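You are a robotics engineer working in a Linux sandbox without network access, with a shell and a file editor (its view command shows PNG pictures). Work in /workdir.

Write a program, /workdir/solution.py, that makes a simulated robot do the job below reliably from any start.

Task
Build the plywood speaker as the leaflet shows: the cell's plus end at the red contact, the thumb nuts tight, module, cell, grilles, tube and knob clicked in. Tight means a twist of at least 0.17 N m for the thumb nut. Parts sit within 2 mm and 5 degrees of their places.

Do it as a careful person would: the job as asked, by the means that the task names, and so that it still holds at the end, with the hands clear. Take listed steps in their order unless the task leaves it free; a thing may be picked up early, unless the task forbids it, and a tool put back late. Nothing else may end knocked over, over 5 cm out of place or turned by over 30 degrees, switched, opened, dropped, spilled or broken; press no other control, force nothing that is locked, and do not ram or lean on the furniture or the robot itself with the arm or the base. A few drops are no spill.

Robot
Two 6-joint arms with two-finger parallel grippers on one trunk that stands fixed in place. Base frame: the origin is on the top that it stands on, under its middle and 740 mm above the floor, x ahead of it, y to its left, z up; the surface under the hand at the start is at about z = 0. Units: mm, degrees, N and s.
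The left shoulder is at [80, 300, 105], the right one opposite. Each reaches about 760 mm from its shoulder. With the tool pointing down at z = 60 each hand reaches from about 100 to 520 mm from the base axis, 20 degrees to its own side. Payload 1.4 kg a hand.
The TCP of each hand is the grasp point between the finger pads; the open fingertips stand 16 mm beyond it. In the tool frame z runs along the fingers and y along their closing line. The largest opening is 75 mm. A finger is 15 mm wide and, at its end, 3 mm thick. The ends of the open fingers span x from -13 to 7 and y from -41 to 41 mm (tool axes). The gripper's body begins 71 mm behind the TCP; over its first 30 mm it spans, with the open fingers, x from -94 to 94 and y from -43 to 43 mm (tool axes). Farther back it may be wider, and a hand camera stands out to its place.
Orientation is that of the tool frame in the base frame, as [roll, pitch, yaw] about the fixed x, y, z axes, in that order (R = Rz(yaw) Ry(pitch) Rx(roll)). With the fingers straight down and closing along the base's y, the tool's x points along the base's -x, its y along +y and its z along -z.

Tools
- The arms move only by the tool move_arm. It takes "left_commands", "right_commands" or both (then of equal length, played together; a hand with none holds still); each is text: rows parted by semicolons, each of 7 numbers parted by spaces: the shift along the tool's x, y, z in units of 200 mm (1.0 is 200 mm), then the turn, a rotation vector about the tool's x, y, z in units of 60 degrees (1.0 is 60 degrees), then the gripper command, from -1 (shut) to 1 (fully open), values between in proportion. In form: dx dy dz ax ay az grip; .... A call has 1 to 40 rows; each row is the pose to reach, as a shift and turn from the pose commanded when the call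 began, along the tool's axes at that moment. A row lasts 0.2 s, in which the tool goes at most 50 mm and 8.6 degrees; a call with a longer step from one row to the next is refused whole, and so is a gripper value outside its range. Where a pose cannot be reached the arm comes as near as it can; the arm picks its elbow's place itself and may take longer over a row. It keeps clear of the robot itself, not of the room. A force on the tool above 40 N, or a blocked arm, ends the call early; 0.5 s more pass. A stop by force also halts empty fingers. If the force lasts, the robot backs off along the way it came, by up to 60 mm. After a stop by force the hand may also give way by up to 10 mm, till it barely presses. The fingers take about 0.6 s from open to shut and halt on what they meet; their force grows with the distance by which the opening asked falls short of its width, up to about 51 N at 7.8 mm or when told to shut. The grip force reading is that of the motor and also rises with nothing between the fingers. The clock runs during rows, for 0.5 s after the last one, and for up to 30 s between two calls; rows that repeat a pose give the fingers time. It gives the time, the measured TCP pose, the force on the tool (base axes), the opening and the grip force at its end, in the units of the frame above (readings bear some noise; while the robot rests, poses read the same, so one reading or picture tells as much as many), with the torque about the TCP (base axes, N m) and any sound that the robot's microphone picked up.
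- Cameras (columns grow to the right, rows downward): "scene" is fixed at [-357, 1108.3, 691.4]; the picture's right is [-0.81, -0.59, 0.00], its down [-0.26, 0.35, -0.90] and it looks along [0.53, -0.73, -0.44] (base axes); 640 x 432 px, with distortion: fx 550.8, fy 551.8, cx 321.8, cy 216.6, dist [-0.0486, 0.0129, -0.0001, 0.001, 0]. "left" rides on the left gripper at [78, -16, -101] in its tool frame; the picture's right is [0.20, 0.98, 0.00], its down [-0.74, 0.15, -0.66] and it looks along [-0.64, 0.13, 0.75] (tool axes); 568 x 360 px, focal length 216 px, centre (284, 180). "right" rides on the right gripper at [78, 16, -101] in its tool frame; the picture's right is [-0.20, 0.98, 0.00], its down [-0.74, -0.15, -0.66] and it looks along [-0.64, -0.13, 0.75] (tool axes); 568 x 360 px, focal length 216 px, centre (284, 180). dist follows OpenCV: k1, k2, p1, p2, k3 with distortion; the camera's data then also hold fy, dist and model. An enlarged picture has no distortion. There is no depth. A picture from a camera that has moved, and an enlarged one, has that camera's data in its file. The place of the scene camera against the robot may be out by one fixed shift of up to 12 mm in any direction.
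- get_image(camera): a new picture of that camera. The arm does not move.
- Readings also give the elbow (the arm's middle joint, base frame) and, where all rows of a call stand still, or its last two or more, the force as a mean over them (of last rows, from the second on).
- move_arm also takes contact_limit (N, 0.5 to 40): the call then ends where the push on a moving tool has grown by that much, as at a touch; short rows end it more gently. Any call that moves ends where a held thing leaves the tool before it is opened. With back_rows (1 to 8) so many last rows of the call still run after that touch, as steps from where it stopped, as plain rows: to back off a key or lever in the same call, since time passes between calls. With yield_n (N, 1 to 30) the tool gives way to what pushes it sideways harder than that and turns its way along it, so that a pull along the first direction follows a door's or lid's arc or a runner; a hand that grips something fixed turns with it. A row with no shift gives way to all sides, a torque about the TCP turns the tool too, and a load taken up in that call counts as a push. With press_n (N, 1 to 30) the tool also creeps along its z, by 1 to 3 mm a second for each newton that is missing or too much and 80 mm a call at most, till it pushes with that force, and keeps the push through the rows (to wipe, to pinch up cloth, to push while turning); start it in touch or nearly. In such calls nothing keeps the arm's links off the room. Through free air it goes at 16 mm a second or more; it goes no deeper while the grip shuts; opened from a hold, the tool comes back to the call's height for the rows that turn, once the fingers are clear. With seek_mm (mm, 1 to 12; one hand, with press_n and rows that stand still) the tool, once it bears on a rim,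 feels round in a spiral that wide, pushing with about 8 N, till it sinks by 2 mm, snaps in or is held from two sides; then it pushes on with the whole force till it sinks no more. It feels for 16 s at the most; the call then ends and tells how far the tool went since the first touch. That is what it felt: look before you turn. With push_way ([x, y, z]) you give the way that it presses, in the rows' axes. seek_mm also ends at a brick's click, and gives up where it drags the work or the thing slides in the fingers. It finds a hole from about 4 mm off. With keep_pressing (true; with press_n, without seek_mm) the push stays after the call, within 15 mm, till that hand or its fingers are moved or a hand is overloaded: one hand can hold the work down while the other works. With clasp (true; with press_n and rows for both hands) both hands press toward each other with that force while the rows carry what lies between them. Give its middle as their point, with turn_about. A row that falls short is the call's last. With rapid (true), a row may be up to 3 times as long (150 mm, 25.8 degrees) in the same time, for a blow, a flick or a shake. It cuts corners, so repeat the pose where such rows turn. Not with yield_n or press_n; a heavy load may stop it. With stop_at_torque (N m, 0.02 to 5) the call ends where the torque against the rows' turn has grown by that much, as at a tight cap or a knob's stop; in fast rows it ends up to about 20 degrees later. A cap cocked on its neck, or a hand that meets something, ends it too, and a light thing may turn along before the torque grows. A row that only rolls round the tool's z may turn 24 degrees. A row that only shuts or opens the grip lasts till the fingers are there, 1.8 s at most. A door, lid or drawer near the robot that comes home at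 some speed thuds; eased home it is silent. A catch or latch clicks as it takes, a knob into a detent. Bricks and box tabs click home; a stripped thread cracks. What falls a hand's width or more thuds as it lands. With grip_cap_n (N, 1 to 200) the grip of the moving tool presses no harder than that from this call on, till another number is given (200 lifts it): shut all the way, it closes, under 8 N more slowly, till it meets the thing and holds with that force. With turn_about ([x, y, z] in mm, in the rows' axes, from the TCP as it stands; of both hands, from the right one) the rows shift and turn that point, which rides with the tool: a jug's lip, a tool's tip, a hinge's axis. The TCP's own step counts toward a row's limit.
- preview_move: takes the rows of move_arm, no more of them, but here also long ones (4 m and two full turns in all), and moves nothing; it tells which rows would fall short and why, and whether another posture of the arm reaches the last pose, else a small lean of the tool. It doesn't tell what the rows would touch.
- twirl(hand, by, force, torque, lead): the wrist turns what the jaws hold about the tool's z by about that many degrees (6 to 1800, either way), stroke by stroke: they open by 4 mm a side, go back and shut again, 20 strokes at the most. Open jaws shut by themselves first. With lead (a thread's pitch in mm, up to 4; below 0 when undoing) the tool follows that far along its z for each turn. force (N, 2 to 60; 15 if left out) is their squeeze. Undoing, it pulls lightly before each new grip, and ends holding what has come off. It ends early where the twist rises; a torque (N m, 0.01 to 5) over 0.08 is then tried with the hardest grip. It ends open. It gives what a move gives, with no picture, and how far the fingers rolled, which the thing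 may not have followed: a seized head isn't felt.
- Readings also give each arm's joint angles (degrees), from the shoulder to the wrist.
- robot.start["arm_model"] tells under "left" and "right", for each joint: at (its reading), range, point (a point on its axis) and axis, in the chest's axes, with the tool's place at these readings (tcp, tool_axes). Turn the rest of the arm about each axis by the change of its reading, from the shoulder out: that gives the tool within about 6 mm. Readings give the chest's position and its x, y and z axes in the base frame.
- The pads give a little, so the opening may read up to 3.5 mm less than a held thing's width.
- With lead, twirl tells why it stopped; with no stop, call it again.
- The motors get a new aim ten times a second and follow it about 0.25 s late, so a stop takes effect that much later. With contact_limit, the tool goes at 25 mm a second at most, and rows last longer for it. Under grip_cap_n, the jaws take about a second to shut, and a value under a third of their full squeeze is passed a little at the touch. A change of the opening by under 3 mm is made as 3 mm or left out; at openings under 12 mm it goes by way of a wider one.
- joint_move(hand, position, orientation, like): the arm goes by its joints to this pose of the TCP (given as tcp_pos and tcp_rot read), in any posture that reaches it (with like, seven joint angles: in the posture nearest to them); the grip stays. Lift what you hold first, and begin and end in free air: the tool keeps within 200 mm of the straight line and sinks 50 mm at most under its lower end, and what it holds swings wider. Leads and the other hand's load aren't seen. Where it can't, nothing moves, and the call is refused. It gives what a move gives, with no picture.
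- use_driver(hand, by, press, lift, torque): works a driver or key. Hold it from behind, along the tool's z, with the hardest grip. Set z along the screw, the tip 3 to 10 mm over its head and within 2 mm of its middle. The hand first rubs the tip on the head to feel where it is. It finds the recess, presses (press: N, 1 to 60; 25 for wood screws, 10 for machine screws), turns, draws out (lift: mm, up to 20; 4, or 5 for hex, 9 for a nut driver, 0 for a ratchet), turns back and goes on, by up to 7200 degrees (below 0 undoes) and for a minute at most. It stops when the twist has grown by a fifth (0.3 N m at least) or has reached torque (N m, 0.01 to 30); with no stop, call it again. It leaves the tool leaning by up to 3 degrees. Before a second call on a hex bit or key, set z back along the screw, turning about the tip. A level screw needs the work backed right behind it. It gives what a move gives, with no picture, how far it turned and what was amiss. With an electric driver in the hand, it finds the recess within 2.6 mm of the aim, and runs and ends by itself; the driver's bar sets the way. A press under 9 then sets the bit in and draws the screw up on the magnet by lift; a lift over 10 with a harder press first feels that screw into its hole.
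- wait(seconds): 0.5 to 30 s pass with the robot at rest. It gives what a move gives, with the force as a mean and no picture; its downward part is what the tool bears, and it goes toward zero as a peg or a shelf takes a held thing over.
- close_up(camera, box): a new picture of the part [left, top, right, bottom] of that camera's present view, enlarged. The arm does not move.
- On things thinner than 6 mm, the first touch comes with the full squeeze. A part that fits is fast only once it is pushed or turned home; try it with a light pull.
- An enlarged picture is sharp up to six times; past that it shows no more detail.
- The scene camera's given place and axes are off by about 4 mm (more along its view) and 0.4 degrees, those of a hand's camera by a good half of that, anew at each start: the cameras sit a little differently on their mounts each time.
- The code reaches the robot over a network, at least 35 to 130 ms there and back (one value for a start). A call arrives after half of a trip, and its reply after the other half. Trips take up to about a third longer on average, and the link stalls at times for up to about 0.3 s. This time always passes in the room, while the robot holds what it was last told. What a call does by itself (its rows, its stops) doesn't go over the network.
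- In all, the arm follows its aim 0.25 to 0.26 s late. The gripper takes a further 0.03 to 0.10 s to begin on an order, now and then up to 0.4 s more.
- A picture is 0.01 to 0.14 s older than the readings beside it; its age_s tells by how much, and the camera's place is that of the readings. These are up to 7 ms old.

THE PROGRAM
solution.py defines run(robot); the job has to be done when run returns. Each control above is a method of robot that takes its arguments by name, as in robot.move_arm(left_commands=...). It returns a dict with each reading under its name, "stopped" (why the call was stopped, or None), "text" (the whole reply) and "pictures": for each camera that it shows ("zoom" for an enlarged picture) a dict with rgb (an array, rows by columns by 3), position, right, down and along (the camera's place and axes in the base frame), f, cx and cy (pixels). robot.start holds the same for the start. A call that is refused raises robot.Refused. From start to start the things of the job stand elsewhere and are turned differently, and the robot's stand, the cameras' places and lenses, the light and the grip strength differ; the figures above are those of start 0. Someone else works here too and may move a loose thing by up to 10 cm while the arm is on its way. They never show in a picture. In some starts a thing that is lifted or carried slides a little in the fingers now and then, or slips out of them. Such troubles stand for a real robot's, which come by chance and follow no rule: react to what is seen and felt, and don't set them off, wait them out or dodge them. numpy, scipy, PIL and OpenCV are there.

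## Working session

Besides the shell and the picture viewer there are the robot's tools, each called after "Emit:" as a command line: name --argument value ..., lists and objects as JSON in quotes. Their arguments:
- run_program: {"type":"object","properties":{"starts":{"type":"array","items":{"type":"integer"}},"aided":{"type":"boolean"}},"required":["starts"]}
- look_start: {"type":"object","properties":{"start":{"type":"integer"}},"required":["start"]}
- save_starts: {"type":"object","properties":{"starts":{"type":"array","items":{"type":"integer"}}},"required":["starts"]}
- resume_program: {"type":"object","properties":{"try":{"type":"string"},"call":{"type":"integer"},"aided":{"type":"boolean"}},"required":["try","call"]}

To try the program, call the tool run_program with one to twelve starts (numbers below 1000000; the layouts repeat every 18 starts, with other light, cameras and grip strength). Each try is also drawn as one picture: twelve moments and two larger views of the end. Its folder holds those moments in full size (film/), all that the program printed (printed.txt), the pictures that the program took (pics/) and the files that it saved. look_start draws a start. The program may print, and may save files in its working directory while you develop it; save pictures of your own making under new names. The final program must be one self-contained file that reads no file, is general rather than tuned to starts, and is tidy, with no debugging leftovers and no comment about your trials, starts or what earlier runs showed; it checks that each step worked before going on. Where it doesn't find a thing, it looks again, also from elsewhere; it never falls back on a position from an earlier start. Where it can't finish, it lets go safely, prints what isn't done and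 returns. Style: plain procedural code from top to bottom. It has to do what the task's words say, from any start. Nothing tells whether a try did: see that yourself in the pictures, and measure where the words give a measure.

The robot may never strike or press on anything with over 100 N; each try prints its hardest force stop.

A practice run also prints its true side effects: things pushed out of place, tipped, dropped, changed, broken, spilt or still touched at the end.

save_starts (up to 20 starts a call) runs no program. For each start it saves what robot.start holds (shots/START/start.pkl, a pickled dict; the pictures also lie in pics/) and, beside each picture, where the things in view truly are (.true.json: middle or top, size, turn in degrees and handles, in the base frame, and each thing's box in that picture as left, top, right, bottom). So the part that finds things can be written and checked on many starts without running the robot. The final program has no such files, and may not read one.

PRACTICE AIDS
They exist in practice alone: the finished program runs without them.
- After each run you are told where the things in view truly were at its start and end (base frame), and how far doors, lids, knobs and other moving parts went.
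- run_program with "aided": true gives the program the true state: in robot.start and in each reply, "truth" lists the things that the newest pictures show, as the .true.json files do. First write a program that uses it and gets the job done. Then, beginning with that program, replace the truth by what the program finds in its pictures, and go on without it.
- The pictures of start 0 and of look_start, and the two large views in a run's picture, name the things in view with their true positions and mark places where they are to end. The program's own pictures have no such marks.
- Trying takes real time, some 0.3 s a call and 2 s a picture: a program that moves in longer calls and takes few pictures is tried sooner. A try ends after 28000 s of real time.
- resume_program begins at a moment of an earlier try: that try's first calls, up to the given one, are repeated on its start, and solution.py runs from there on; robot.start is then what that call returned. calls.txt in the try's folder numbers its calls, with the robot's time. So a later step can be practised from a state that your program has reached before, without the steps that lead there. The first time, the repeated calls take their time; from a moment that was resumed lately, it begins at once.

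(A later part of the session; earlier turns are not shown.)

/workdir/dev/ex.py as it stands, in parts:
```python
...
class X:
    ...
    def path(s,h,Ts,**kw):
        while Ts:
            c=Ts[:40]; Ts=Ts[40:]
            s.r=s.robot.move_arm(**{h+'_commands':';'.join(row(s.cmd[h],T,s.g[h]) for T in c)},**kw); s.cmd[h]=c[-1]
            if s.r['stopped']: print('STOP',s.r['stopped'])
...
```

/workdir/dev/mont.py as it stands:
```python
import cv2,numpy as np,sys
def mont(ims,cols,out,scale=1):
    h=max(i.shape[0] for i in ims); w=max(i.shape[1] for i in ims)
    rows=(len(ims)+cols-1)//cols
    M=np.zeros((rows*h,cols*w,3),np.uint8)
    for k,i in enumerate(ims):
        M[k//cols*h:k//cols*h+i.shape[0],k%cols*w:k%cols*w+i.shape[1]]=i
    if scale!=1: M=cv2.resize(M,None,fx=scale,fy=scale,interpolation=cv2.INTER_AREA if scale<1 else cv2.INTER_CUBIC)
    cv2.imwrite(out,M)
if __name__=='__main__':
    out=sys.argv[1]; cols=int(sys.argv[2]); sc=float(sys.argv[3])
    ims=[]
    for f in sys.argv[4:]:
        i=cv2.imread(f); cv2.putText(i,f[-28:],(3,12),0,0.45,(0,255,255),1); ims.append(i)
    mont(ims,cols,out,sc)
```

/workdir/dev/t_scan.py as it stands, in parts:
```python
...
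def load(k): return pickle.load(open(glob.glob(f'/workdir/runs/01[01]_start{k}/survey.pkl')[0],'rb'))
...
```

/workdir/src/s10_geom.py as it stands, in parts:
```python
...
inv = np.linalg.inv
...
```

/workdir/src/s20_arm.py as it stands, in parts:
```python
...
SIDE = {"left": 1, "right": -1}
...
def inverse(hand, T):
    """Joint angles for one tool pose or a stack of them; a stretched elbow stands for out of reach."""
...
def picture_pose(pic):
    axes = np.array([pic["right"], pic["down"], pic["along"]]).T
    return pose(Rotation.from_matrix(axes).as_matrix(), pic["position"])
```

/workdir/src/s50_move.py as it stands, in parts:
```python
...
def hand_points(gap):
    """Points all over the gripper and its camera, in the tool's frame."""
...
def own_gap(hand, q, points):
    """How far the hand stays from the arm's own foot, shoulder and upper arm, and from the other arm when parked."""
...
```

Emit:
run_program --starts '[142,143,144,145,146,147,148,149,150,151]'

```text
start 142: the program ran to its end; ended at 2115 s after 1266 calls; force stops 0; side effects: none; picture: runs/053_start142/film.png
truly, at the start (base frame, mm): speaker cabinet middle [203.0, -45.0, 44.0], turned 131.0 degrees; speaker front panel middle [410.0, -27.0, 24.0], turned -90.0 degrees; partition middle [340.0, 173.0, 34.0], turned -90.0 degrees; loudspeaker driver middle [448.0, 173.0, 28.0], turned -90.0 degrees; partition middle [340.0, 233.0, 34.0], turned -90.0 degrees; loudspeaker driver middle [494.0, 316.0, 28.0], turned -171.0 degrees; amplifier module middle [230.0, 178.0, 39.0], turned -90.0 degrees; rechargeable cell middle [230.0, 268.0, 22.0], turned -90.0 degrees; thumb nut middle [225.0, -227.0, 19.0], turned -90.0 degrees; thumb nut middle [280.0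, -227.0, 19.0], turned -90.0 degrees; thumb nut middle [198.0, -264.0, 19.0], turned -75.0 degrees; thumb nut middle [311.0, -337.0, 19.0], turned -133.0 degrees; grille middle [480.0, -218.0, 16.0], turned 96.0 degrees; grille middle [440.0, -322.0, 16.0], turned -90.0 degrees; bass tube middle [350.0, -232.0, 26.0], turned -90.0 degrees; round knob middle [345.0, -285.0, 19.0], turned -10.0 degrees
truly, at the end (base frame, mm): speaker cabinet middle [245.0, 9.0, 49.0], turned -90.0 degrees; speaker front panel middle [245.0, 9.0, 73.0], turned -90.0 degrees; loudspeaker driver middle [244.0, -74.0, 65.0], turned 50.0 degrees; loudspeaker driver middle [245.0, 93.0, 65.0], turned -122.0 degrees; amplifier module middle [221.0, 9.0, 69.0], turned -90.0 degrees; thumb nut middle [205.0, 132.0, 83.0], turned 62.0 degrees; thumb nut middle [285.0, 132.0, 83.0], turned -5.0 degrees; thumb nut middle [204.0, -114.0, 83.0], turned -42.0 degrees; thumb nut middle [284.0, -114.0, 83.0], turned -166.0 degrees; grille middle [244.0, -75.0, 81.0], turned 6.0 degrees; grille middle [245.0, 93.0, 81.0], turned 90.0 degrees; bass tube middle [267.0, 9.0, 69.0], turned 59.0 degrees; round knob middle [221.0, 9.0, 86.0], turned -51.0 degrees; teal t-shirt middle [294.0, 487.0, 36.0], its own corners (two of the hem, then the upper outer ends) [[239.0, 442.0, 1.0], [276.0, 558.0, 1.0], [217.0, 487.0, 4.0], [318.0, 407.0, 1.0]], the middle of its top edge [253.0, 407.0, 22.0], 14% lying open; folded grey t-shirt middle [364.0, -591.0, 29.0], turned -89.0 degrees; folded grey t-shirt middle [381.0, -586.0, 9.0], turned -91.0 degrees
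in its place: cell
in its place: module
in its place: partition
in its place: partition
in its place: panel
in its place: nut
in its place: nut
in its place: nut
in its place: nut
in its place: driver
in its place: driver
in its place: grille
in its place: grille
in its place: knob
in its place: tube

start 143: the program ran to its end; ended at 2191 s after 1426 calls; force stops 0; side effects: none; picture: runs/053_start143/film.png
truly, at the start (base frame, mm): speaker cabinet middle [157.0, -11.0, 49.0], turned -101.0 degrees; speaker front panel middle [360.0, 23.0, 24.0], turned -90.0 degrees; partition middle [290.0, 223.0, 34.0], turned -90.0 degrees; loudspeaker driver middle [398.0, 223.0, 28.0], turned -90.0 degrees; partition middle [290.0, 283.0, 34.0], turned -90.0 degrees; loudspeaker driver middle [398.0, 308.0, 28.0], turned -90.0 degrees; amplifier module middle [180.0, 228.0, 39.0], turned -90.0 degrees; rechargeable cell middle [180.0, 318.0, 22.0], turned -90.0 degrees; thumb nut middle [150.0, -193.0, 19.0], turned 127.0 degrees; thumb nut middle [230.0, -177.0, 19.0], turned -90.0 degrees; thumb nut middle [174.0, -248.0, 19.0], turned -123.0 degrees; thumb nut middle [230.0, -232.0, 19.0], turned -90.0 degrees; grille middle [390.0, -182.0, 16.0], turned -90.0 degrees; grille middle [428.0, -304.0, 16.0], turned 74.0 degrees; bass tube middle [300.0, -182.0, 26.0], turned -90.0 degrees; round knob middle [300.0, -252.0, 19.0], turned -90.0 degrees
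truly, at the end (base frame, mm): speaker cabinet middle [191.0, 10.0, 49.0], turned -89.0 degrees; speaker front panel middle [191.0, 10.0, 73.0], turned -88.0 degrees; loudspeaker driver middle [193.0, -73.0, 65.0], turned -37.0 degrees; loudspeaker driver middle [189.0, 94.0, 65.0], turned -147.0 degrees; rechargeable cell middle [213.0, 10.0, 36.0], turned -89.0 degrees; thumb nut middle [234.0, -112.0, 83.0], turned 124.0 degrees; thumb nut middle [148.0, 132.0, 83.0], turned -64.0 degrees; thumb nut middle [154.0, -114.0, 83.0], turned -87.0 degrees; thumb nut middle [228.0, 134.0, 83.0], turned -104.0 degrees; grille middle [193.0, -74.0, 81.0], turned 3.0 degrees; grille middle [188.0, 94.0, 81.0], turned -102.0 degrees; bass tube middle [213.0, 11.0, 69.0], turned -169.0 degrees; round knob middle [167.0, 9.0, 86.0], turned -147.0 degrees; teal t-shirt middle [244.0, 537.0, 36.0], its own corners (two of the hem, then the upper outer ends) [[189.0, 492.0, 1.0], [226.0, 608.0, 1.0], [167.0, 537.0, 4.0], [268.0, 457.0, 1.0]], the middle of its top edge [203.0, 457.0, 22.0], 14% lying open; folded grey t-shirt middle [314.0, -541.0, 29.0], turned -89.0 degrees; folded grey t-shirt middle [331.0, -536.0, 9.0], turned -91.0 degrees
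trouble: a nut is not to be found
in its place: cell
in its place: module
in its place: partition
in its place: partition
in its place: panel
trouble: the speaker is not where it was
in its place: nut
in its place: nut
in its place: nut
in its place: nut
in its place: driver
in its place: driver
in its place: grille
in its place: grille
in its place: knob
in its place: tube

start 144: the program ran to its end; ended at 1951 s after 1339 calls; force stops 0; side effects: none; picture: runs/053_start144/film.png
truly, at the start (base frame, mm): speaker cabinet middle [260.0, 123.0, 49.0], turned -90.0 degrees; speaker front panel middle [410.0, 123.0, 24.0], turned -90.0 degrees; partition middle [340.0, 323.0, 34.0], turned -90.0 degrees; loudspeaker driver middle [448.0, 323.0, 28.0], turned -90.0 degrees; partition middle [340.0, 383.0, 34.0], turned -90.0 degrees; loudspeaker driver middle [466.0, 523.0, 21.0], turned 174.0 degrees; amplifier module middle [230.0, 328.0, 39.0], turned -90.0 degrees; rechargeable cell middle [230.0, 418.0, 22.0], turned -90.0 degrees; thumb nut middle [241.0, -44.0, 19.0], turned -23.0 degrees; thumb nut middle [305.0, -82.0, 19.0], turned -63.0 degrees; thumb nut middle [242.0, -172.0, 19.0], turned -127.0 degrees; thumb nut middle [306.0, -183.0, 19.0], turned -146.0 degrees; grille middle [464.0, -64.0, 16.0], turned -161.0 degrees; grille middle [492.0, -192.0, 16.0], turned 109.0 degrees; bass tube middle [350.0, -82.0, 26.0], turned -90.0 degrees; round knob middle [360.0, -160.0, 19.0], turned 16.0 degrees
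truly, at the end (base frame, mm): speaker cabinet middle [242.0, 84.0, 49.0], turned -90.0 degrees; speaker front panel middle [242.0, 84.0, 73.0], turned -90.0 degrees; loudspeaker driver middle [242.0, 0.0, 65.0], turned 172.0 degrees; loudspeaker driver middle [242.0, 168.0, 65.0], turned -119.0 degrees; thumb nut middle [281.0, 207.0, 83.0], turned 113.0 degrees; thumb nut middle [201.0, 207.0, 83.0], turned -5.0 degrees; thumb nut middle [203.0, -39.0, 83.0], turned 130.0 degrees; thumb nut middle [283.0, -39.0, 83.0], turned -94.0 degrees; grille middle [242.0, 0.0, 81.0], turned -116.0 degrees; grille middle [241.0, 168.0, 81.0], turned 151.0 degrees; bass tube middle [264.0, 84.0, 69.0], turned -88.0 degrees; round knob middle [218.0, 84.0, 86.0], turned 48.0 degrees; folded grey t-shirt middle [364.0, -441.0, 29.0], turned -89.0 degrees; banana plug middle [154.0, -502.0, 6.0], turned 0.0 degrees; folded grey t-shirt middle [381.0, -436.0, 9.0], turned -91.0 degrees; banana plug middle [116.0, -502.0, 6.0], turned 0.0 degrees
in its place: cell
in its place: module
in its place: partition
in its place: partition
in its place: panel
in its place: nut
in its place: nut
in its place: nut
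in its place: nut
in its place: driver
trouble: stopped in row 10 (left hand): the held thing left the tool; the commanded pose is now the measured one
in its place: driver
in its place: grille
in its place: grille
in its place: knob
in its place: tube

start 145: the program ran to its end; ended at 621 s after 294 calls; force stops 0; side effects: none; picture: runs/053_start145/film.png
truly, at the start (base frame, mm): speaker cabinet middle [210.0, -27.0, 49.0], turned -90.0 degrees; speaker front panel middle [360.0, -27.0, 24.0], turned -90.0 degrees; partition middle [290.0, 173.0, 34.0], turned -90.0 degrees; loudspeaker driver middle [398.0, 173.0, 28.0], turned -90.0 degrees; partition middle [290.0, 233.0, 34.0], turned -90.0 degrees; loudspeaker driver middle [438.0, 286.0, 28.0], turned -133.0 degrees; amplifier module middle [180.0, 178.0, 39.0], turned -90.0 degrees; rechargeable cell middle [143.0, 279.0, 20.0], turned 110.0 degrees; thumb nut middle [178.0, -190.0, 19.0], turned 67.0 degrees; thumb nut middle [230.0, -227.0, 19.0], turned -90.0 degrees; thumb nut middle [146.0, -265.0, 19.0], turned 126.0 degrees; thumb nut middle [212.0, -279.0, 19.0], turned -180.0 degrees; grille middle [390.0, -232.0, 16.0], turned -90.0 degrees; grille middle [416.0, -345.0, 16.0], turned 65.0 degrees; bass tube middle [300.0, -232.0, 26.0], turned -90.0 degrees; round knob middle [300.0, -302.0, 19.0], turned -90.0 degrees
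truly, at the end (base frame, mm): speaker cabinet middle [188.0, 9.0, 49.0], turned -90.0 degrees; speaker front panel middle [360.0, -27.0, 24.0], turned -90.0 degrees; partition middle [290.0, 173.0, 34.0], turned -90.0 degrees; loudspeaker driver middle [398.0, 173.0, 28.0], turned -90.0 degrees; partition middle [290.0, 233.0, 34.0], turned -90.0 degrees; loudspeaker driver middle [438.0, 286.0, 28.0], turned -133.0 degrees; amplifier module middle [180.0, 178.0, 39.0], turned -90.0 degrees; rechargeable cell middle [143.0, 279.0, 20.0], turned 110.0 degrees; thumb nut middle [178.0, -190.0, 19.0], turned 67.0 degrees; thumb nut middle [230.0, -227.0, 19.0], turned -90.0 degrees; thumb nut middle [146.0, -265.0, 19.0], turned 126.0 degrees; thumb nut middle [212.0, -279.0, 19.0], turned -180.0 degrees; grille middle [390.0, -232.0, 16.0], turned -90.0 degrees; grille middle [416.0, -345.0, 16.0], turned 65.0 degrees; bass tube middle [300.0, -232.0, 26.0], turned -90.0 degrees; round knob middle [300.0, -302.0, 19.0], turned -90.0 degrees
trouble: the arm cannot get there
trouble: the arm cannot get there
trouble: the arm cannot get there
trouble: the arm cannot get there
trouble: the cell is not where it was
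trouble: the arm cannot get there
trouble: the arm cannot get there
trouble: the arm cannot get there
trouble: the arm cannot get there
trouble: the cell is not where it was
trouble: the arm cannot get there
trouble: the arm cannot get there
trouble: the arm cannot get there
trouble: the arm cannot get there
Stopped: too many troubles. Not done: cell, module, partition, partition, panel, nut, nut, nut, nut, driver, driver, grille, grille, knob, tube

start 146: the program ran to its end; ended at 937 s after 554 calls; force stops 0; side effects: none; picture: runs/053_start146/film.png
truly, at the start (base frame, mm): speaker cabinet middle [210.0, 23.0, 49.0], turned -90.0 degrees; speaker front panel middle [360.0, 23.0, 24.0], turned -90.0 degrees; partition middle [290.0, 223.0, 34.0], turned -90.0 degrees; loudspeaker driver middle [398.0, 223.0, 28.0], turned -90.0 degrees; partition middle [290.0, 283.0, 34.0], turned -90.0 degrees; loudspeaker driver middle [405.0, 419.0, 20.0], turned -179.0 degrees; amplifier module middle [180.0, 228.0, 39.0], turned -90.0 degrees; rechargeable cell middle [180.0, 318.0, 22.0], turned -90.0 degrees; thumb nut middle [148.0, -193.0, 19.0], turned 126.0 degrees; thumb nut middle [226.0, -154.0, 19.0], turned -113.0 degrees; thumb nut middle [144.0, -236.0, 19.0], turned -80.0 degrees; thumb nut middle [199.0, -236.0, 19.0], turned 50.0 degrees; grille middle [390.0, -182.0, 16.0], turned -90.0 degrees; grille middle [371.0, -270.0, 16.0], turned -171.0 degrees; bass tube middle [319.0, -207.0, 26.0], turned 2.0 degrees; round knob middle [300.0, -252.0, 19.0], turned -90.0 degrees
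truly, at the end (base frame, mm): speaker cabinet middle [190.0, 13.0, 49.0], turned -91.0 degrees; speaker front panel middle [190.0, 12.0, 74.0], turned -91.0 degrees; partition middle [189.0, -31.0, 48.0], turned 89.0 degrees; loudspeaker driver middle [398.0, 223.0, 28.0], turned -90.0 degrees; loudspeaker driver middle [405.0, 419.0, 20.0], turned -179.0 degrees; rechargeable cell middle [212.0, 13.0, 36.0], turned -91.0 degrees; thumb nut middle [148.0, -193.0, 19.0], turned 126.0 degrees; thumb nut middle [151.0, 137.0, 83.0], turned 87.0 degrees; thumb nut middle [144.0, -236.0, 19.0], turned -80.0 degrees; thumb nut middle [199.0, -236.0, 19.0], turned 50.0 degrees; grille middle [390.0, -182.0, 16.0], turned -90.0 degrees; grille middle [371.0, -270.0, 16.0], turned -171.0 degrees; bass tube middle [319.0, -207.0, 26.0], turned 2.0 degrees; round knob middle [300.0, -252.0, 19.0], turned -90.0 degrees; teal t-shirt middle [244.0, 537.0, 36.0], its own corners (two of the hem, then the upper outer ends) [[189.0, 492.0, 1.0], [226.0, 608.0, 1.0], [167.0, 537.0, 4.0], [268.0, 457.0, 1.0]], the middle of its top edge [203.0, 457.0, 22.0], 14% lying open; folded grey t-shirt middle [314.0, -541.0, 29.0], turned -89.0 degrees
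in its place: cell
in its place: module
in its place: partition
in its place: partition
in its place: panel
in its place: nut
trouble: the arm cannot get there
trouble: the arm cannot get there
trouble: the arm cannot get there
trouble: the arm cannot get there
trouble: the nut is not where it was
trouble: the arm cannot get there
trouble: the arm cannot get there
trouble: the arm cannot get there
trouble: the arm cannot get there
trouble: the nut is not where it was
trouble: the arm cannot get there
trouble: the arm cannot get there
trouble: the arm cannot get there
trouble: the arm cannot get there
Stopped: too many troubles. Not done: nut, nut, nut, driver, driver, grille, grille, knob, tube

start 147: the program ran to its end; ended at 2062 s after 1416 calls; force stops 0; side effects: none; picture: runs/053_start147/film.png
truly, at the start (base frame, mm): speaker cabinet middle [260.0, -30.0, 49.0], turned -90.0 degrees; speaker front panel middle [410.0, -29.0, 24.0], turned -90.0 degrees; partition middle [340.0, 170.0, 34.0], turned -90.0 degrees; loudspeaker driver middle [448.0, 171.0, 28.0], turned -90.0 degrees; partition middle [339.0, 230.0, 34.0], turned -90.0 degrees; loudspeaker driver middle [488.0, 369.0, 21.0], turned 11.0 degrees; amplifier module middle [230.0, 175.0, 39.0], turned -90.0 degrees; rechargeable cell middle [191.0, 269.0, 20.0], turned 123.0 degrees; thumb nut middle [226.0, -230.0, 19.0], turned -90.0 degrees; thumb nut middle [281.0, -230.0, 19.0], turned -90.0 degrees; thumb nut middle [213.0, -324.0, 19.0], turned 78.0 degrees; thumb nut middle [290.0, -336.0, 19.0], turned -94.0 degrees; grille middle [437.0, -212.0, 16.0], turned 81.0 degrees; grille middle [508.0, -358.0, 14.0], turned -137.0 degrees; bass tube middle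 [351.0, -235.0, 26.0], turned -90.0 degrees; round knob middle [352.0, -305.0, 19.0], turned -90.0 degrees
truly, at the end (base frame, mm): speaker cabinet middle [235.0, 5.0, 49.0], turned -87.0 degrees; speaker front panel middle [236.0, 4.0, 73.0], turned -87.0 degrees; loudspeaker driver middle [241.0, -80.0, 65.0], turned -115.0 degrees; loudspeaker driver middle [230.0, 88.0, 65.0], turned 7.0 degrees; amplifier module middle [212.0, 4.0, 69.0], turned -86.0 degrees; rechargeable cell middle [257.0, 6.0, 36.0], turned -87.0 degrees; thumb nut middle [188.0, 125.0, 83.0], turned 62.0 degrees; thumb nut middle [268.0, 130.0, 83.0], turned -140.0 degrees; thumb nut middle [203.0, -120.0, 83.0], turned 154.0 degrees; thumb nut middle [283.0, -115.0, 83.0], turned -121.0 degrees; grille middle [241.0, -80.0, 81.0], turned 143.0 degrees; grille middle [231.0, 88.0, 81.0], turned -40.0 degrees; bass tube middle [258.0, 5.0, 69.0], turned 61.0 degrees; round knob middle [212.0, 4.0, 86.0], turned -28.0 degrees; teal t-shirt middle [294.0, 487.0, 36.0], its own corners (two of the hem, then the upper outer ends) [[239.0, 442.0, 1.0], [276.0, 558.0, 1.0], [217.0, 487.0, 4.0], [318.0, 407.0, 1.0]], the middle of its top edge [253.0, 407.0, 22.0], 14% lying open; folded grey t-shirt middle [364.0, -591.0, 29.0], turned -89.0 degrees
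trouble: stopped in row 9 (right hand): the held thing left the tool; the commanded pose is now the measured one
in its place: cell
in its place: module
in its place: partition
trouble: stopped in row 7 (left hand): the held thing left the tool; the commanded pose is now the measured one
in its place: partition
trouble: the panel is not where it was
in its place: panel
in its place: nut
in its place: nut
in its place: nut
in its place: nut
in its place: driver
in its place: driver
in its place: grille
trouble: the fingers do not get to the grille
in its place: grille
in its place: knob
in its place: tube

start 148: the program ran to its end; ended at 1734 s after 1171 calls; force stops 0; side effects: none; picture: runs/053_start148/film.png
truly, at the start (base frame, mm): speaker cabinet middle [209.0, -40.0, 49.0], turned -122.0 degrees; speaker front panel middle [410.0, -27.0, 24.0], turned -90.0 degrees; partition middle [340.0, 173.0, 34.0], turned -90.0 degrees; loudspeaker driver middle [448.0, 173.0, 28.0], turned -90.0 degrees; partition middle [340.0, 233.0, 34.0], turned -90.0 degrees; loudspeaker driver middle [401.0, 278.0, 28.0], turned 103.0 degrees; amplifier module middle [230.0, 178.0, 39.0], turned -90.0 degrees; rechargeable cell middle [230.0, 268.0, 22.0], turned -90.0 degrees; thumb nut middle [202.0, -239.0, 19.0], turned -26.0 degrees; thumb nut middle [280.0, -227.0, 19.0], turned -90.0 degrees; thumb nut middle [216.0, -304.0, 19.0], turned -45.0 degrees; thumb nut middle [263.0, -337.0, 19.0], turned 96.0 degrees; grille middle [440.0, -232.0, 16.0], turned -90.0 degrees; grille middle [440.0, -322.0, 16.0], turned -90.0 degrees; bass tube middle [350.0, -232.0, 26.0], turned -90.0 degrees; round knob middle [350.0, -302.0, 19.0],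 turned -90.0 degrees
truly, at the end (base frame, mm): speaker cabinet middle [245.0, 2.0, 49.0], turned -88.0 degrees; speaker front panel middle [245.0, 2.0, 73.0], turned -88.0 degrees; loudspeaker driver middle [247.0, -82.0, 65.0], turned -108.0 degrees; loudspeaker driver middle [243.0, 86.0, 65.0], turned 55.0 degrees; amplifier module middle [221.0, 1.0, 69.0], turned -88.0 degrees; rechargeable cell middle [267.0, 2.0, 36.0], turned -89.0 degrees; thumb nut middle [281.0, 126.0, 83.0], turned 72.0 degrees; thumb nut middle [201.0, 124.0, 83.0], turned -42.0 degrees; thumb nut middle [208.0, -122.0, 83.0], turned -30.0 degrees; thumb nut middle [288.0, -120.0, 83.0], turned -21.0 degrees; grille middle [248.0, -82.0, 81.0], turned -18.0 degrees; grille middle [243.0, 86.0, 81.0], turned 92.0 degrees; bass tube middle [267.0, 3.0, 69.0], turned -158.0 degrees; round knob middle [221.0, 1.0, 86.0], turned -138.0 degrees; teal t-shirt middle [294.0, 487.0, 36.0], its own corners (two of the hem, then the upper outer ends) [[239.0, 442.0, 1.0], [276.0, 558.0, 1.0], [217.0, 487.0, 4.0], [318.0, 407.0, 1.0]], the middle of its top edge [253.0, 407.0, 22.0], 14% lying open; folded grey t-shirt middle [364.0, -591.0, 29.0], turned -89.0 degrees
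in its place: cell
in its place: module
in its place: partition
in its place: partition
in its place: panel
in its place: nut
in its place: nut
in its place: nut
in its place: nut
in its place: driver
in its place: driver
in its place: grille
in its place: grille
in its place: knob
in its place: tube

start 149: the program ran to its end; ended at 1777 s after 1227 calls; force stops 0; side effects: none; picture: runs/053_start149/film.png
truly, at the start (base frame, mm): speaker cabinet middle [206.0, 70.0, 44.0], turned 47.0 degrees; speaker front panel middle [410.0, 73.0, 24.0], turned -90.0 degrees; partition middle [340.0, 273.0, 34.0], turned -90.0 degrees; loudspeaker driver middle [448.0, 273.0, 28.0], turned -90.0 degrees; partition middle [340.0, 333.0, 34.0], turned -90.0 degrees; loudspeaker driver middle [474.0, 420.0, 28.0], turned 172.0 degrees; amplifier module middle [230.0, 278.0, 39.0], turned -90.0 degrees; rechargeable cell middle [230.0, 368.0, 22.0], turned -90.0 degrees; thumb nut middle [196.0, -105.0, 19.0], turned 159.0 degrees; thumb nut middle [264.0, -104.0, 19.0], turned -6.0 degrees; thumb nut middle [242.0, -165.0, 19.0], turned 92.0 degrees; thumb nut middle [273.0, -216.0, 19.0], turned 127.0 degrees; grille middle [440.0, -132.0, 16.0], turned -90.0 degrees; grille middle [469.0, -239.0, 16.0], turned 14.0 degrees; bass tube middle [350.0, -132.0, 26.0], turned -90.0 degrees; round knob middle [360.0, -216.0, 19.0], turned 43.0 degrees
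truly, at the end (base frame, mm): speaker cabinet middle [239.0, 60.0, 49.0], turned -90.0 degrees; speaker front panel middle [238.0, 60.0, 73.0], turned -90.0 degrees; loudspeaker driver middle [239.0, -24.0, 65.0], turned 179.0 degrees; loudspeaker driver middle [238.0, 143.0, 65.0], turned -140.0 degrees; amplifier module middle [215.0, 60.0, 69.0], turned -89.0 degrees; rechargeable cell middle [261.0, 60.0, 36.0], turned -90.0 degrees; thumb nut middle [198.0, 183.0, 83.0], turned 169.0 degrees; thumb nut middle [278.0, 183.0, 83.0], turned 27.0 degrees; thumb nut middle [200.0, -63.0, 83.0], turned 77.0 degrees; thumb nut middle [280.0, -63.0, 83.0], turned 62.0 degrees; grille middle [239.0, -24.0, 81.0], turned -41.0 degrees; grille middle [238.0, 144.0, 81.0], turned -37.0 degrees; bass tube middle [260.0, 60.0, 69.0], turned -172.0 degrees; round knob middle [215.0, 60.0, 86.0], turned -8.0 degrees; folded grey t-shirt middle [364.0, -491.0, 29.0], turned -89.0 degrees; folded grey t-shirt middle [381.0, -486.0, 9.0], turned -91.0 degrees
in its place: cell
in its place: module
in its place: partition
in its place: partition
in its place: panel
in its place: nut
trouble: the fingers do not get to the nut
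in its place: nut
in its place: nut
in its place: nut
in its place: driver
in its place: driver
in its place: grille
in its place: grille
in its place: knob
in its place: tube

start 150: the program ran to its end; ended at 1923 s after 1254 calls; force stops 0; side effects: none; picture: runs/053_start150/film.png
truly, at the start (base frame, mm): speaker cabinet middle [223.0, -81.0, 49.0], turned -67.0 degrees; speaker front panel middle [410.0, -77.0, 24.0], turned -90.0 degrees; partition middle [340.0, 123.0, 34.0], turned -90.0 degrees; loudspeaker driver middle [448.0, 123.0, 28.0], turned -90.0 degrees; partition middle [340.0, 183.0, 34.0], turned -90.0 degrees; loudspeaker driver middle [533.0, 280.0, 20.0], turned 115.0 degrees; amplifier module middle [230.0, 128.0, 39.0], turned -90.0 degrees; rechargeable cell middle [227.0, 230.0, 20.0], turned -177.0 degrees; thumb nut middle [225.0, -277.0, 19.0], turned -90.0 degrees; thumb nut middle [307.0, -286.0, 19.0], turned 178.0 degrees; thumb nut middle [200.0, -324.0, 19.0], turned -30.0 degrees; thumb nut middle [265.0, -365.0, 19.0], turned -57.0 degrees; grille middle [440.0, -282.0, 16.0], turned -90.0 degrees; grille middle [444.0, -399.0, 16.0], turned 56.0 degrees; bass tube middle [350.0, -282.0, 26.0], turned -90.0 degrees; round knob middle [346.0, -392.0, 19.0], turned -113.0 degrees
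truly, at the end (base frame, mm): speaker cabinet middle [248.0, -42.0, 49.0], turned -91.0 degrees; speaker front panel middle [248.0, -42.0, 73.0], turned -90.0 degrees; loudspeaker driver middle [247.0, -126.0, 65.0], turned -30.0 degrees; loudspeaker driver middle [248.0, 43.0, 65.0], turned -172.0 degrees; rechargeable cell middle [270.0, -42.0, 36.0], turned -91.0 degrees; thumb nut middle [209.0, 81.0, 83.0], turned -149.0 degrees; thumb nut middle [289.0, 81.0, 83.0], turned -9.0 degrees; thumb nut middle [206.0, -165.0, 83.0], turned 25.0 degrees; thumb nut middle [286.0, -165.0, 83.0], turned -96.0 degrees; grille middle [247.0, -126.0, 81.0], turned -31.0 degrees; grille middle [249.0, 42.0, 81.0], turned -128.0 degrees; bass tube middle [270.0, -42.0, 69.0], turned -143.0 degrees; round knob middle [224.0, -42.0, 86.0], turned -33.0 degrees; teal t-shirt middle [294.0, 437.0, 36.0], its own corners (two of the hem, then the upper outer ends) [[239.0, 392.0, 1.0], [276.0, 508.0, 1.0], [217.0, 437.0, 4.0], [318.0, 357.0, 1.0]], the middle of its top edge [253.0, 357.0, 22.0], 14% lying open; banana plug middle [154.0, 548.0, 6.0], turned 180.0 degrees; banana plug middle [116.0, 548.0, 6.0], turned 180.0 degrees
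in its place: cell
in its place: module
in its place: partition
in its place: partition
in its place: panel
in its place: nut
in its place: nut
in its place: nut
in its place: nut
in its place: driver
in its place: driver
in its place: grille
in its place: grille
in its place: knob
in its place: tube

start 151: the program ran to its end; ended at 1960 s after 1288 calls; force stops 0; side effects: none; picture: runs/053_start151/film.png
truly, at the start (base frame, mm): speaker cabinet middle [223.0, -5.0, 49.0], turned 100.0 degrees; speaker front panel middle [410.0, -27.0, 24.0], turned -90.0 degrees; partition middle [340.0, 173.0, 34.0], turned -90.0 degrees; loudspeaker driver middle [448.0, 173.0, 28.0], turned -90.0 degrees; partition middle [340.0, 233.0, 34.0], turned -90.0 degrees; loudspeaker driver middle [421.0, 291.0, 28.0], turned 51.0 degrees; rechargeable cell middle [192.0, 262.0, 20.0], turned -64.0 degrees; thumb nut middle [216.0, -218.0, 19.0], turned -56.0 degrees; thumb nut middle [296.0, -213.0, 19.0], turned -60.0 degrees; thumb nut middle [212.0, -344.0, 19.0], turned 84.0 degrees; thumb nut middle [248.0, -298.0, 19.0], turned -40.0 degrees; grille middle [440.0, -232.0, 16.0], turned -90.0 degrees; grille middle [507.0, -333.0, 14.0], turned -144.0 degrees; bass tube middle [350.0, -232.0, 26.0], turned -90.0 degrees; round knob middle [350.0, -302.0, 19.0], turned -90.0 degrees; teal t-shirt middle [294.0, 487.0, 36.0], its own corners (two of the hem, then the upper outer ends) [[239.0, 442.0, 1.0], [276.0, 558.0, 1.0], [217.0, 487.0, 4.0], [318.0, 407.0, 1.0]], the middle of its top edge [253.0, 407.0, 22.0], 14% lying open
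truly, at the end (base frame, mm): speaker cabinet middle [242.0, 4.0, 49.0], turned -91.0 degrees; speaker front panel middle [242.0, 3.0, 73.0], turned -91.0 degrees; partition middle [241.0, -40.0, 48.0], turned -91.0 degrees; loudspeaker driver middle [241.0, -81.0, 65.0], turned 157.0 degrees; loudspeaker driver middle [243.0, 87.0, 65.0], turned -91.0 degrees; thumb nut middle [204.0, 128.0, 83.0], turned -102.0 degrees; thumb nut middle [284.0, 126.0, 83.0], turned 137.0 degrees; thumb nut middle [280.0, -120.0, 83.0], turned 93.0 degrees; thumb nut middle [200.0, -118.0, 83.0], turned -19.0 degrees; grille middle [240.0, -81.0, 81.0], turned -23.0 degrees; grille middle [243.0, 87.0, 81.0], turned 61.0 degrees; bass tube middle [264.0, 3.0, 69.0], turned 56.0 degrees; round knob middle [218.0, 4.0, 86.0], turned -122.0 degrees; teal t-shirt middle [294.0, 487.0, 36.0], its own corners (two of the hem, then the upper outer ends) [[239.0, 442.0, 1.0], [276.0, 558.0, 1.0], [217.0, 487.0, 4.0], [318.0, 407.0, 1.0]], the middle of its top edge [253.0, 407.0, 22.0], 14% lying open; folded grey t-shirt middle [364.0, -591.0, 29.0], turned -89.0 degrees; folded grey t-shirt middle [381.0, -586.0, 9.0], turned -91.0 degrees
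in its place: cell
in its place: module
in its place: partition
in its place: partition
in its place: panel
in its place: nut
in its place: nut
in its place: nut
in its place: nut
in its place: driver
in its place: driver
in its place: grille
in its place: grille
in its place: knob
in its place: tube
```

```bash
cd /workdir; cp -r src dev/src_053
sed -n 55,100p runs/053_start145/calls.txt | cut -c1-260; ls runs/053_start145/pics | wc -l
```

```text
55 77.5 s move_arm
56 77.7 s get_image
57 78.1 s get_image
58 78.2 s close_up
59 78.3 s close_up
60 81.0 s move_arm
61 81.1 s get_image
62 81.2 s get_image
63 81.3 s close_up
64 81.4 s close_up
65 84.9 s move_arm
66 85.0 s get_image
67 85.3 s get_image
68 85.4 s close_up
69 85.5 s close_up
70 88.3 s move_arm
71 88.4 s get_image
72 88.5 s get_image
73 88.7 s close_up
74 88.8 s close_up
75 93.0 s move_arm
76 93.1 s get_image
77 93.7 s get_image
78 93.8 s close_up
79 93.9 s close_up
80 99.0 s move_arm
81 99.1 s get_image
82 99.5 s get_image
83 99.6 s close_up
84 99.7 s close_up
85 103.5 s move_arm
86 103.5 s get_image
87 104.1 s get_image
88 104.2 s close_up
89 104.3 s close_up
90 108.9 s move_arm
91 109.0 s get_image
92 109.4 s get_image
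93 109.5 s close_up
94 109.6 s close_up
95 114.6 s move_arm
96 114.7 s get_image
97 115.4 s get_image
98 115.5 s close_up
99 115.6 s close_up
100 119.9 s move_arm
338
```

View /workdir/runs/053_start145/film.png

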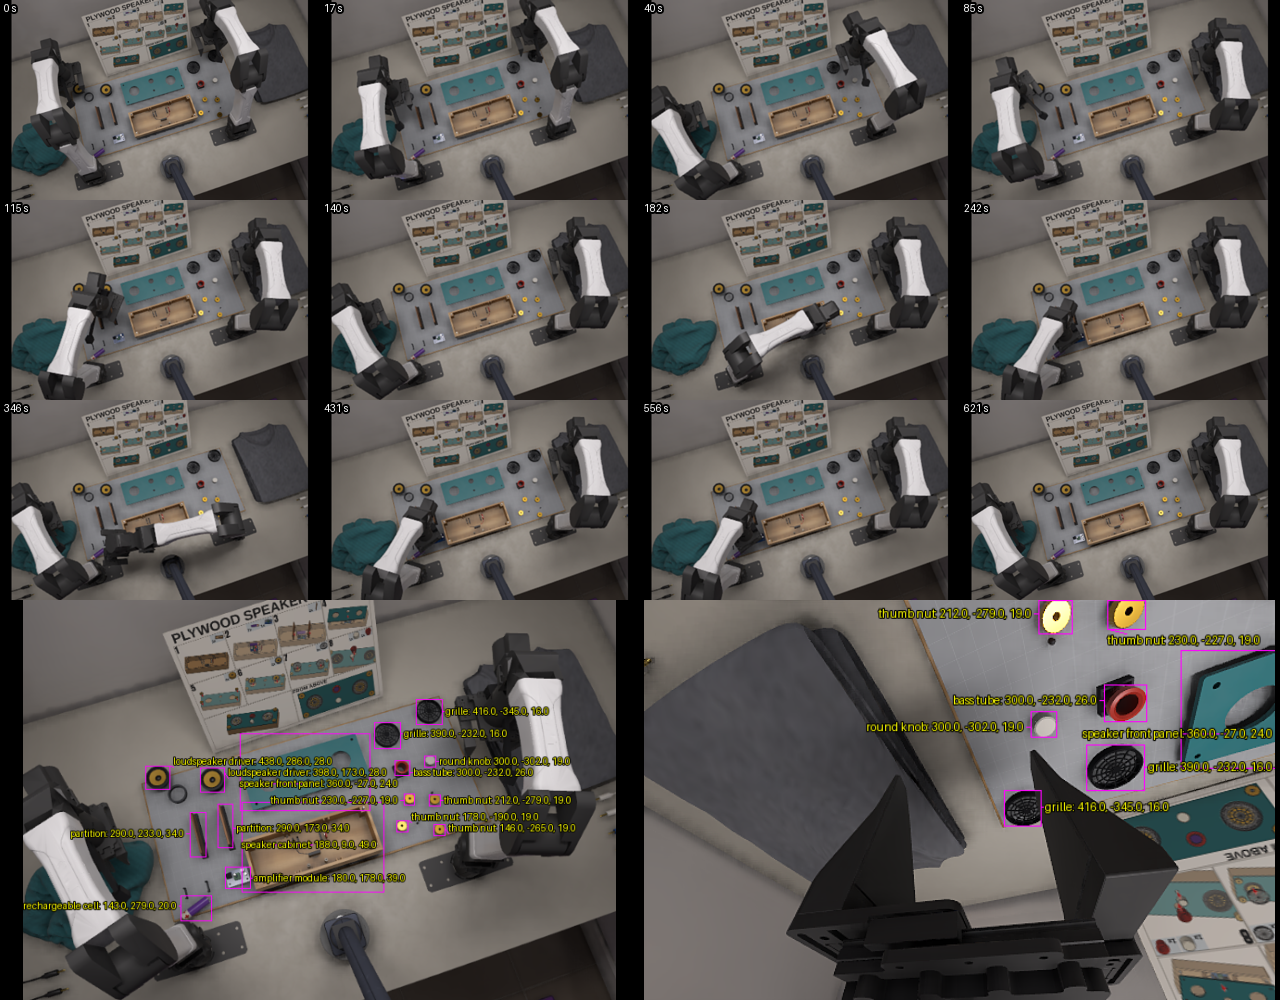

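```bash
cd /workdir; sed -n 125,200p runs/053_start145/calls.txt | awk '{printf "%s:%s:%s  ",$1,$2,$4}'; echo; cat runs/053_start145/pics/$(ls runs/053_start145/pics | grep left.json | tail -1); cat > dev/qs.py <<'E'
import sys,glob,json,os; sys.path.insert(0,'/workdir/dev')
from lib import *
import pickle
w,_=pickle.load(open('/workdir/runs/052_start139/state_10.pkl','rb'))
run,a,b=sys.argv[1],int(sys.argv[2]),int(sys.argv[3])
for p in sorted(glob.glob(f'/workdir/runs/{run}/pics/*.json'),key=lambda p:int(os.path.basename(p).split('_')[0])):
    n,cam=os.path.basename(p)[:-5].split('_')[:2]
    if cam in SIDE and a<=int(n)<=b:
        d=json.load(open(p)); T=picture_pose(d)@inv(w.arms[cam].mount); q=inverse(cam,T)
        print(n,cam,np.round(T[:3,3]),np.round(q),'own %.0f'%own_gap(cam,q,hand_points(36)))
E
python3 dev/qs.py 053_start145 150 260; grep -n "out of reach" -r runs/04[0-9]_*/log.txt runs/05*/log.txt | cut -c1-330 | head -12
```

```text
125:163.4:close_up  126:170.7:move_arm  127:170.8:get_image  128:173.2:move_arm  129:173.3:get_image  130:175.6:move_arm  131:176.8:move_arm  132:178.6:move_arm  133:178.7:close_up  134:182.2:move_arm  135:182.3:get_image  136:182.7:close_up  137:184.9:move_arm  138:185.9:move_arm  139:186.9:move_arm  140:188.3:move_arm  141:189.3:move_arm  142:190.5:move_arm  143:192.5:move_arm  144:192.6:get_image  145:215.2:move_arm  146:215.3:get_image  147:215.8:close_up  148:218.5:move_arm  149:219.5:move_arm  150:219.6:get_image  151:220.1:close_up  152:222.0:move_arm  153:223.0:move_arm  154:225.2:move_arm  155:226.0:joint_move  156:242.5:move_arm  157:242.6:get_image  158:243.0:close_up  159:245.6:move_arm  160:245.7:get_image  161:246.2:close_up  162:248.0:move_arm  163:249.0:move_arm  164:251.2:move_arm  165:252.0:joint_move  166:271.9:move_arm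  167:271.9:get_image  168:272.4:close_up  169:275.2:move_arm  170:275.3:get_image  171:275.8:close_up  172:277.7:move_arm  173:278.8:move_arm  174:281.0:move_arm  175:281.8:joint_move  176:299.6:move_arm  177:299.7:get_image  178:300.1:close_up  179:302.9:move_arm  180:303.0:get_image  181:303.5:close_up  182:305.4:move_arm  183:306.4:move_arm  184:308.6:move_arm  185:309.4:joint_move  186:327.5:move_arm  187:329.5:move_arm  188:333.5:move_arm  189:340.0:move_arm  190:340.1:get_image  191:340.9:get_image  192:341.0:close_up  193:341.1:close_up  194:345.7:get_image  195:346.1:close_up  196:347.1:get_image  197:347.6:close_up  198:348.5:get_image  199:370.5:move_arm  200:374.5:move_arm  
{"position": [126.5, 318.5, 163.3], "right": [0.8214, 0.5587, -0.115], "down": [0.5329, -0.6796, 0.504], "along": [0.2036, -0.4753, -0.856], "f": 216.0, "cx": 284.0, "cy": 180.0, "age_s": 0.03}156 left [134.   5.  89.] [ 77.  16.  94.  69.  90. -10.] own 107
166 left [135.   5. 120.] [ 77.  16.  88.  76.  90. -10.] own 100
169 left [155. 255.  65.] [ 35. -16. 135.  74.  87. -34.] own 14
173 left [148. 262.  49.] [ 34. -16. 139.  70.  88. -34.] own 5
181 left [155. 259.  66.] [ 34. -16. 135.  74.  88. -34.] own 12
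184 left [149. 262.  51.] [ 34. -18. 139.  70.  88. -34.] own 5
192 left [154. 259.  66.] [ 34. -16. 135.  74.  88. -34.] own 12
195 left [148. 262.  50.] [ 34. -17. 139.  70.  88. -34.] own 5
203 left [155. 259.  66.] [ 34. -16. 135.  74.  88. -34.] own 13
206 left [149. 262.  51.] [ 34. -18. 139.  70.  88. -34.] own 5
217 right [132. 194. 113.] [82. 19. 94. 21. 91.  1.] own 21
218 right [132. 194. 113.] [82. 19. 94. 21. 91.  1.] own 21
221 right [132. 194. 114.] [82. 19. 94. 20. 91.  1.] own 20
224 right [133. 194. 114.] [82. 19. 94. 21. 91.  1.] own 20
226 right [133. 194. 114.] [82. 19. 94. 21. 91.  1.] own 20
230 left [155. 252.  66.] [ 35. -17. 135.  73.  87. -33.] own 15
233 left [149. 262.  50.] [ 34. -17. 139.  70.  88. -34.] own 5
241 left [155. 259.  67.] [ 34. -16. 135.  74.  88. -34.] own 12
244 left [149. 262.  50.] [ 34. -17. 139.  70.  88. -34.] own 5
252 left [155. 259.  66.] [ 34. -16. 135.  74.  88. -34.] own 12
255 left [148. 262.  50.] [ 34. -18. 139.  70.  88. -34.] own 4
runs/040_start19/log.txt:79:[95]     ! move_arm None ["left hand out of reach, approached as far as the arm can: row 10 (row 10: the arm would meet the robot's body; short by 3.0 mm and 0.0 degrees)"] 
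runs/040_start19/log.txt:113:[132]      ! move_arm None ['right hand out of reach, approached as far as the arm can: row 23 (row 23: the arm would meet the other arm; short by 9.0 mm and 1.0 degrees)'] 
runs/040_start19/log.txt:205:[190]     ! move_arm None ['right hand out of reach, approached as far as the arm can: row 28 (row 28: the arm would meet the other arm; short by 12.0 mm and 1.0 degrees)'] 
runs/040_start19/log.txt:208:[194]     ! move_arm None ["right hand out of reach, approached as far as the arm can: row 4 (row 4: the arm would meet the robot's body; short by 4.0 mm and 0.0 degrees)"] 
runs/040_start19/log.txt:211:[198]     ! move_arm None ["right hand out of reach, approached as far as the arm can: row 5 (row 5: the arm would meet the robot's body; short by 4.0 mm and 1.0 degrees)"] 
runs/040_start21/log.txt:61:[90]     ! move_arm None ["left hand out of reach, approached as far as the arm can: row 8 (row 8: the arm would meet the robot's body; short by 2.0 mm and 9.0 degrees)"] 
runs/041_start37/log.txt:109:[159]     ! move_arm None ["left hand out of reach, approached as far as the arm can: row 10 (row 10: the arm would meet the robot's body; short by 6.0 mm and 1.0 degrees)"] 
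runs/041_start37/log.txt:111:[161]    ! move_arm None ["left hand out of reach, approached as far as the arm can: row 2 (row 2: the arm would meet the robot's body; short by 8.0 mm and 7.0 degrees)"] 
runs/041_start37/log.txt:113:[163]    ! move_arm None ["left hand out of reach, approached as far as the arm can: row 1 (row 1: the arm would meet the robot's body; short by 4.0 mm and 3.0 degrees)"] 
runs/041_start37/log.txt:115:[165]    ! move_arm None ["left hand out of reach, approached as far as the arm can: row 1 (row 1: the arm would meet the robot's body; short by 4.0 mm and 3.0 degrees)"] 
runs/041_start37/log.txt:117:[167]    ! move_arm None ["left hand out of reach, approached as far as the arm can: row 2 (row 2: the arm would meet the robot's body; short by 7.0 mm and 6.0 degrees)"] 
runs/041_start37/log.txt:119:[169]    ! move_arm None ["left hand out of reach, approached as far as the arm can: row 1 (row 1: the arm would meet the robot's body; short by 3.0 mm and 2.0 degrees)"] 
```

```bash
cd /workdir; tail -135 runs/053_start146/calls.txt | head -62 | awk '{printf "%s:%s:%s  ",$1,$2,$4}'; echo; ls runs/053_start146/pics | sort -n | tail -1;  python3 dev/qs.py 053_start146 560 640 | head -24; ls runs/*start38/ runs/*start19/ runs/*start37/ runs/*start55/ runs/*start73/ | grep -v "^$" | tr '\n' ' '; grep -n "PLAN cell" -A12 runs/052_start127/log.txt | grep -v "fit#" | cut -c1-200 | head -12
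```

```text
420:642.6:get_image  421:643.0:close_up  422:645.6:move_arm  423:647.4:move_arm  424:649.2:move_arm  425:651.0:move_arm  426:652.9:move_arm  427:654.7:move_arm  428:656.5:move_arm  429:656.6:get_image  430:657.1:close_up  431:658.8:move_arm  432:659.6:move_arm  433:661.9:move_arm  434:662.7:joint_move  435:665.1:move_arm  436:665.2:get_image  437:665.6:close_up  438:668.0:move_arm  439:669.9:move_arm  440:671.7:move_arm  441:672.5:move_arm  442:673.3:move_arm  443:675.5:move_arm  444:676.4:joint_move  445:678.6:move_arm  446:678.7:get_image  447:679.1:close_up  448:681.5:move_arm  449:683.3:move_arm  450:685.1:move_arm  451:686.9:move_arm  452:688.1:move_arm  453:688.9:move_arm  454:691.1:move_arm  455:692.0:joint_move  456:694.4:move_arm  457:694.5:get_image  458:695.0:close_up  459:696.8:move_arm  460:697.6:move_arm  461:699.8:move_arm  462:700.6:joint_move  463:702.0:move_arm  464:704.3:move_arm  465:713.0:move_arm  466:716.0:move_arm  467:719.8:move_arm  468:719.9:get_image  469:720.3:get_image  470:720.4:close_up  471:720.5:close_up  472:732.1:get_image  473:732.5:close_up  474:738.7:get_image  475:739.1:close_up  476:739.9:get_image  477:740.3:close_up  478:744.7:move_arm  479:753.5:move_arm  480:756.8:move_arm  481:756.9:get_image  
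599_zoom.png
562 right [ 149. -188.  146.] [ 52. -20. 116.  82.  89.  -8.] own 27
563 right [ 149. -188.  146.] [ 52. -20. 116.  82.  89.  -8.] own 27
566 right [ 149. -188.  146.] [ 52. -20. 116.  82.  89.  -8.] own 27
569 right [ 149. -188.  146.] [ 52. -20. 116.  82.  89.  -8.] own 27
571 right [ 149. -188.  146.] [ 52. -20. 116.  82.  89.  -8.] own 27
576 left [ 147. -185.   87.] [  83.   51.   40.   87.   85. -103.] own 10
583 left [ 149. -182.   79.] [  83.   51.   41.   87.   85. -103.] own 12
591 left [ 149. -179.   74.] [  83.   52.   40.   87.   85. -103.] own 14
598 left [ 149. -181.   73.] [  83.   52.   41.   86.   85. -103.] own 12
runs/006_start19/: calls.txt film.png id.pkl printed.txt solution.py runs/039_start19/: runs/040_start19/: calls.txt dbg film.png log.txt printed.txt solution.py state_00.pkl state_end.pkl state_survey.pkl views.pkl runs/041_start37/: calls.txt dbg film.png log.txt printed.txt solution.py state_00.pkl state_01.pkl state_02.pkl state_03.pkl state_04.pkl state_05.pkl state_06.pkl state_07.pkl state_end.pkl state_survey.pkl views.pkl runs/041_start38/: calls.txt dbg film.png log.txt printed.txt solution.py state_00.pkl state_01.pkl state_02.pkl state_03.pkl state_04.pkl state_05.pkl state_06.pkl state_07.pkl state_08.pkl state_09.pkl state_10.pkl state_11.pkl state_12.pkl state_13.pkl state_14.pkl state_end.pkl state_survey.pkl views.pkl runs/042_start55/: calls.txt dbg film.png log.txt printed.txt solution.py state_00.pkl state_01.pkl state_02.pkl state_03.pkl state_04.pkl state_05.pkl state_06.pkl state_07.pkl state_08.pkl state_09.pkl state_10.pkl state_11.pkl state_12.pkl state_13.pkl state_14.pkl state_end.pkl state_survey.pkl views.pkl runs/043_start73/: calls.txt dbg film.png log.txt printed.txt solution.py state_14.pkl state_dropped.pkl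 state_end.pkl state_survey.pkl views.pkl 94:[142] PLAN cell (139 278 21) left cost 31.9 lean 26 stop (255 290 21) t=192
95-[143] travel left (148.9 260.1 62.3) q (25 -6 132 79 80 -47) miss (-0.1 0.3 -0.0 0.2 -0.0 -0.1)
100-[146] settle True tol 1.5 (0.3 0.3 0.3) (0.4 0.4 -0.3)
105-[156] settle False tol 0.8 (-2.1 1.1 1.6) (0.3 0.8 0.0)
106-[156] TRACE goal (24 -3 137 70 80 -48) (-0.3 0.2 -0.1 0.8 0.1 -0.2) (0.5 0.1 -0.0 0.7 0.3 0.4) (-0.2 0.2 -0.1 0.7 -0.0 0.4) (-0.1 0.2 -0.1 0.7 -0.0 0.1) (-0.5 0.2 -0.1 0.7 -0.1 -0.0) (-0.1 0.2 -0.
--
124:[170] PLAN cell (254 290 21) left cost 4.1 lean 17 stop None t=251
125-[171] travel left (257.0 287.0 63.6) q (4 4 117 71 103 54) miss (0.2 0.2 -0.2 -0.3 0.0 -0.2)
130-[174] settle True tol 1.5 (0.4 -1.2 -0.6) (-0.1 -0.2 -0.2)
135-[180] settle True tol 0.8 (-0.2 0.4 0.4) (0.3 -0.4 0.3)
136-[181] open_to 0 gap 16.8 force 54
```

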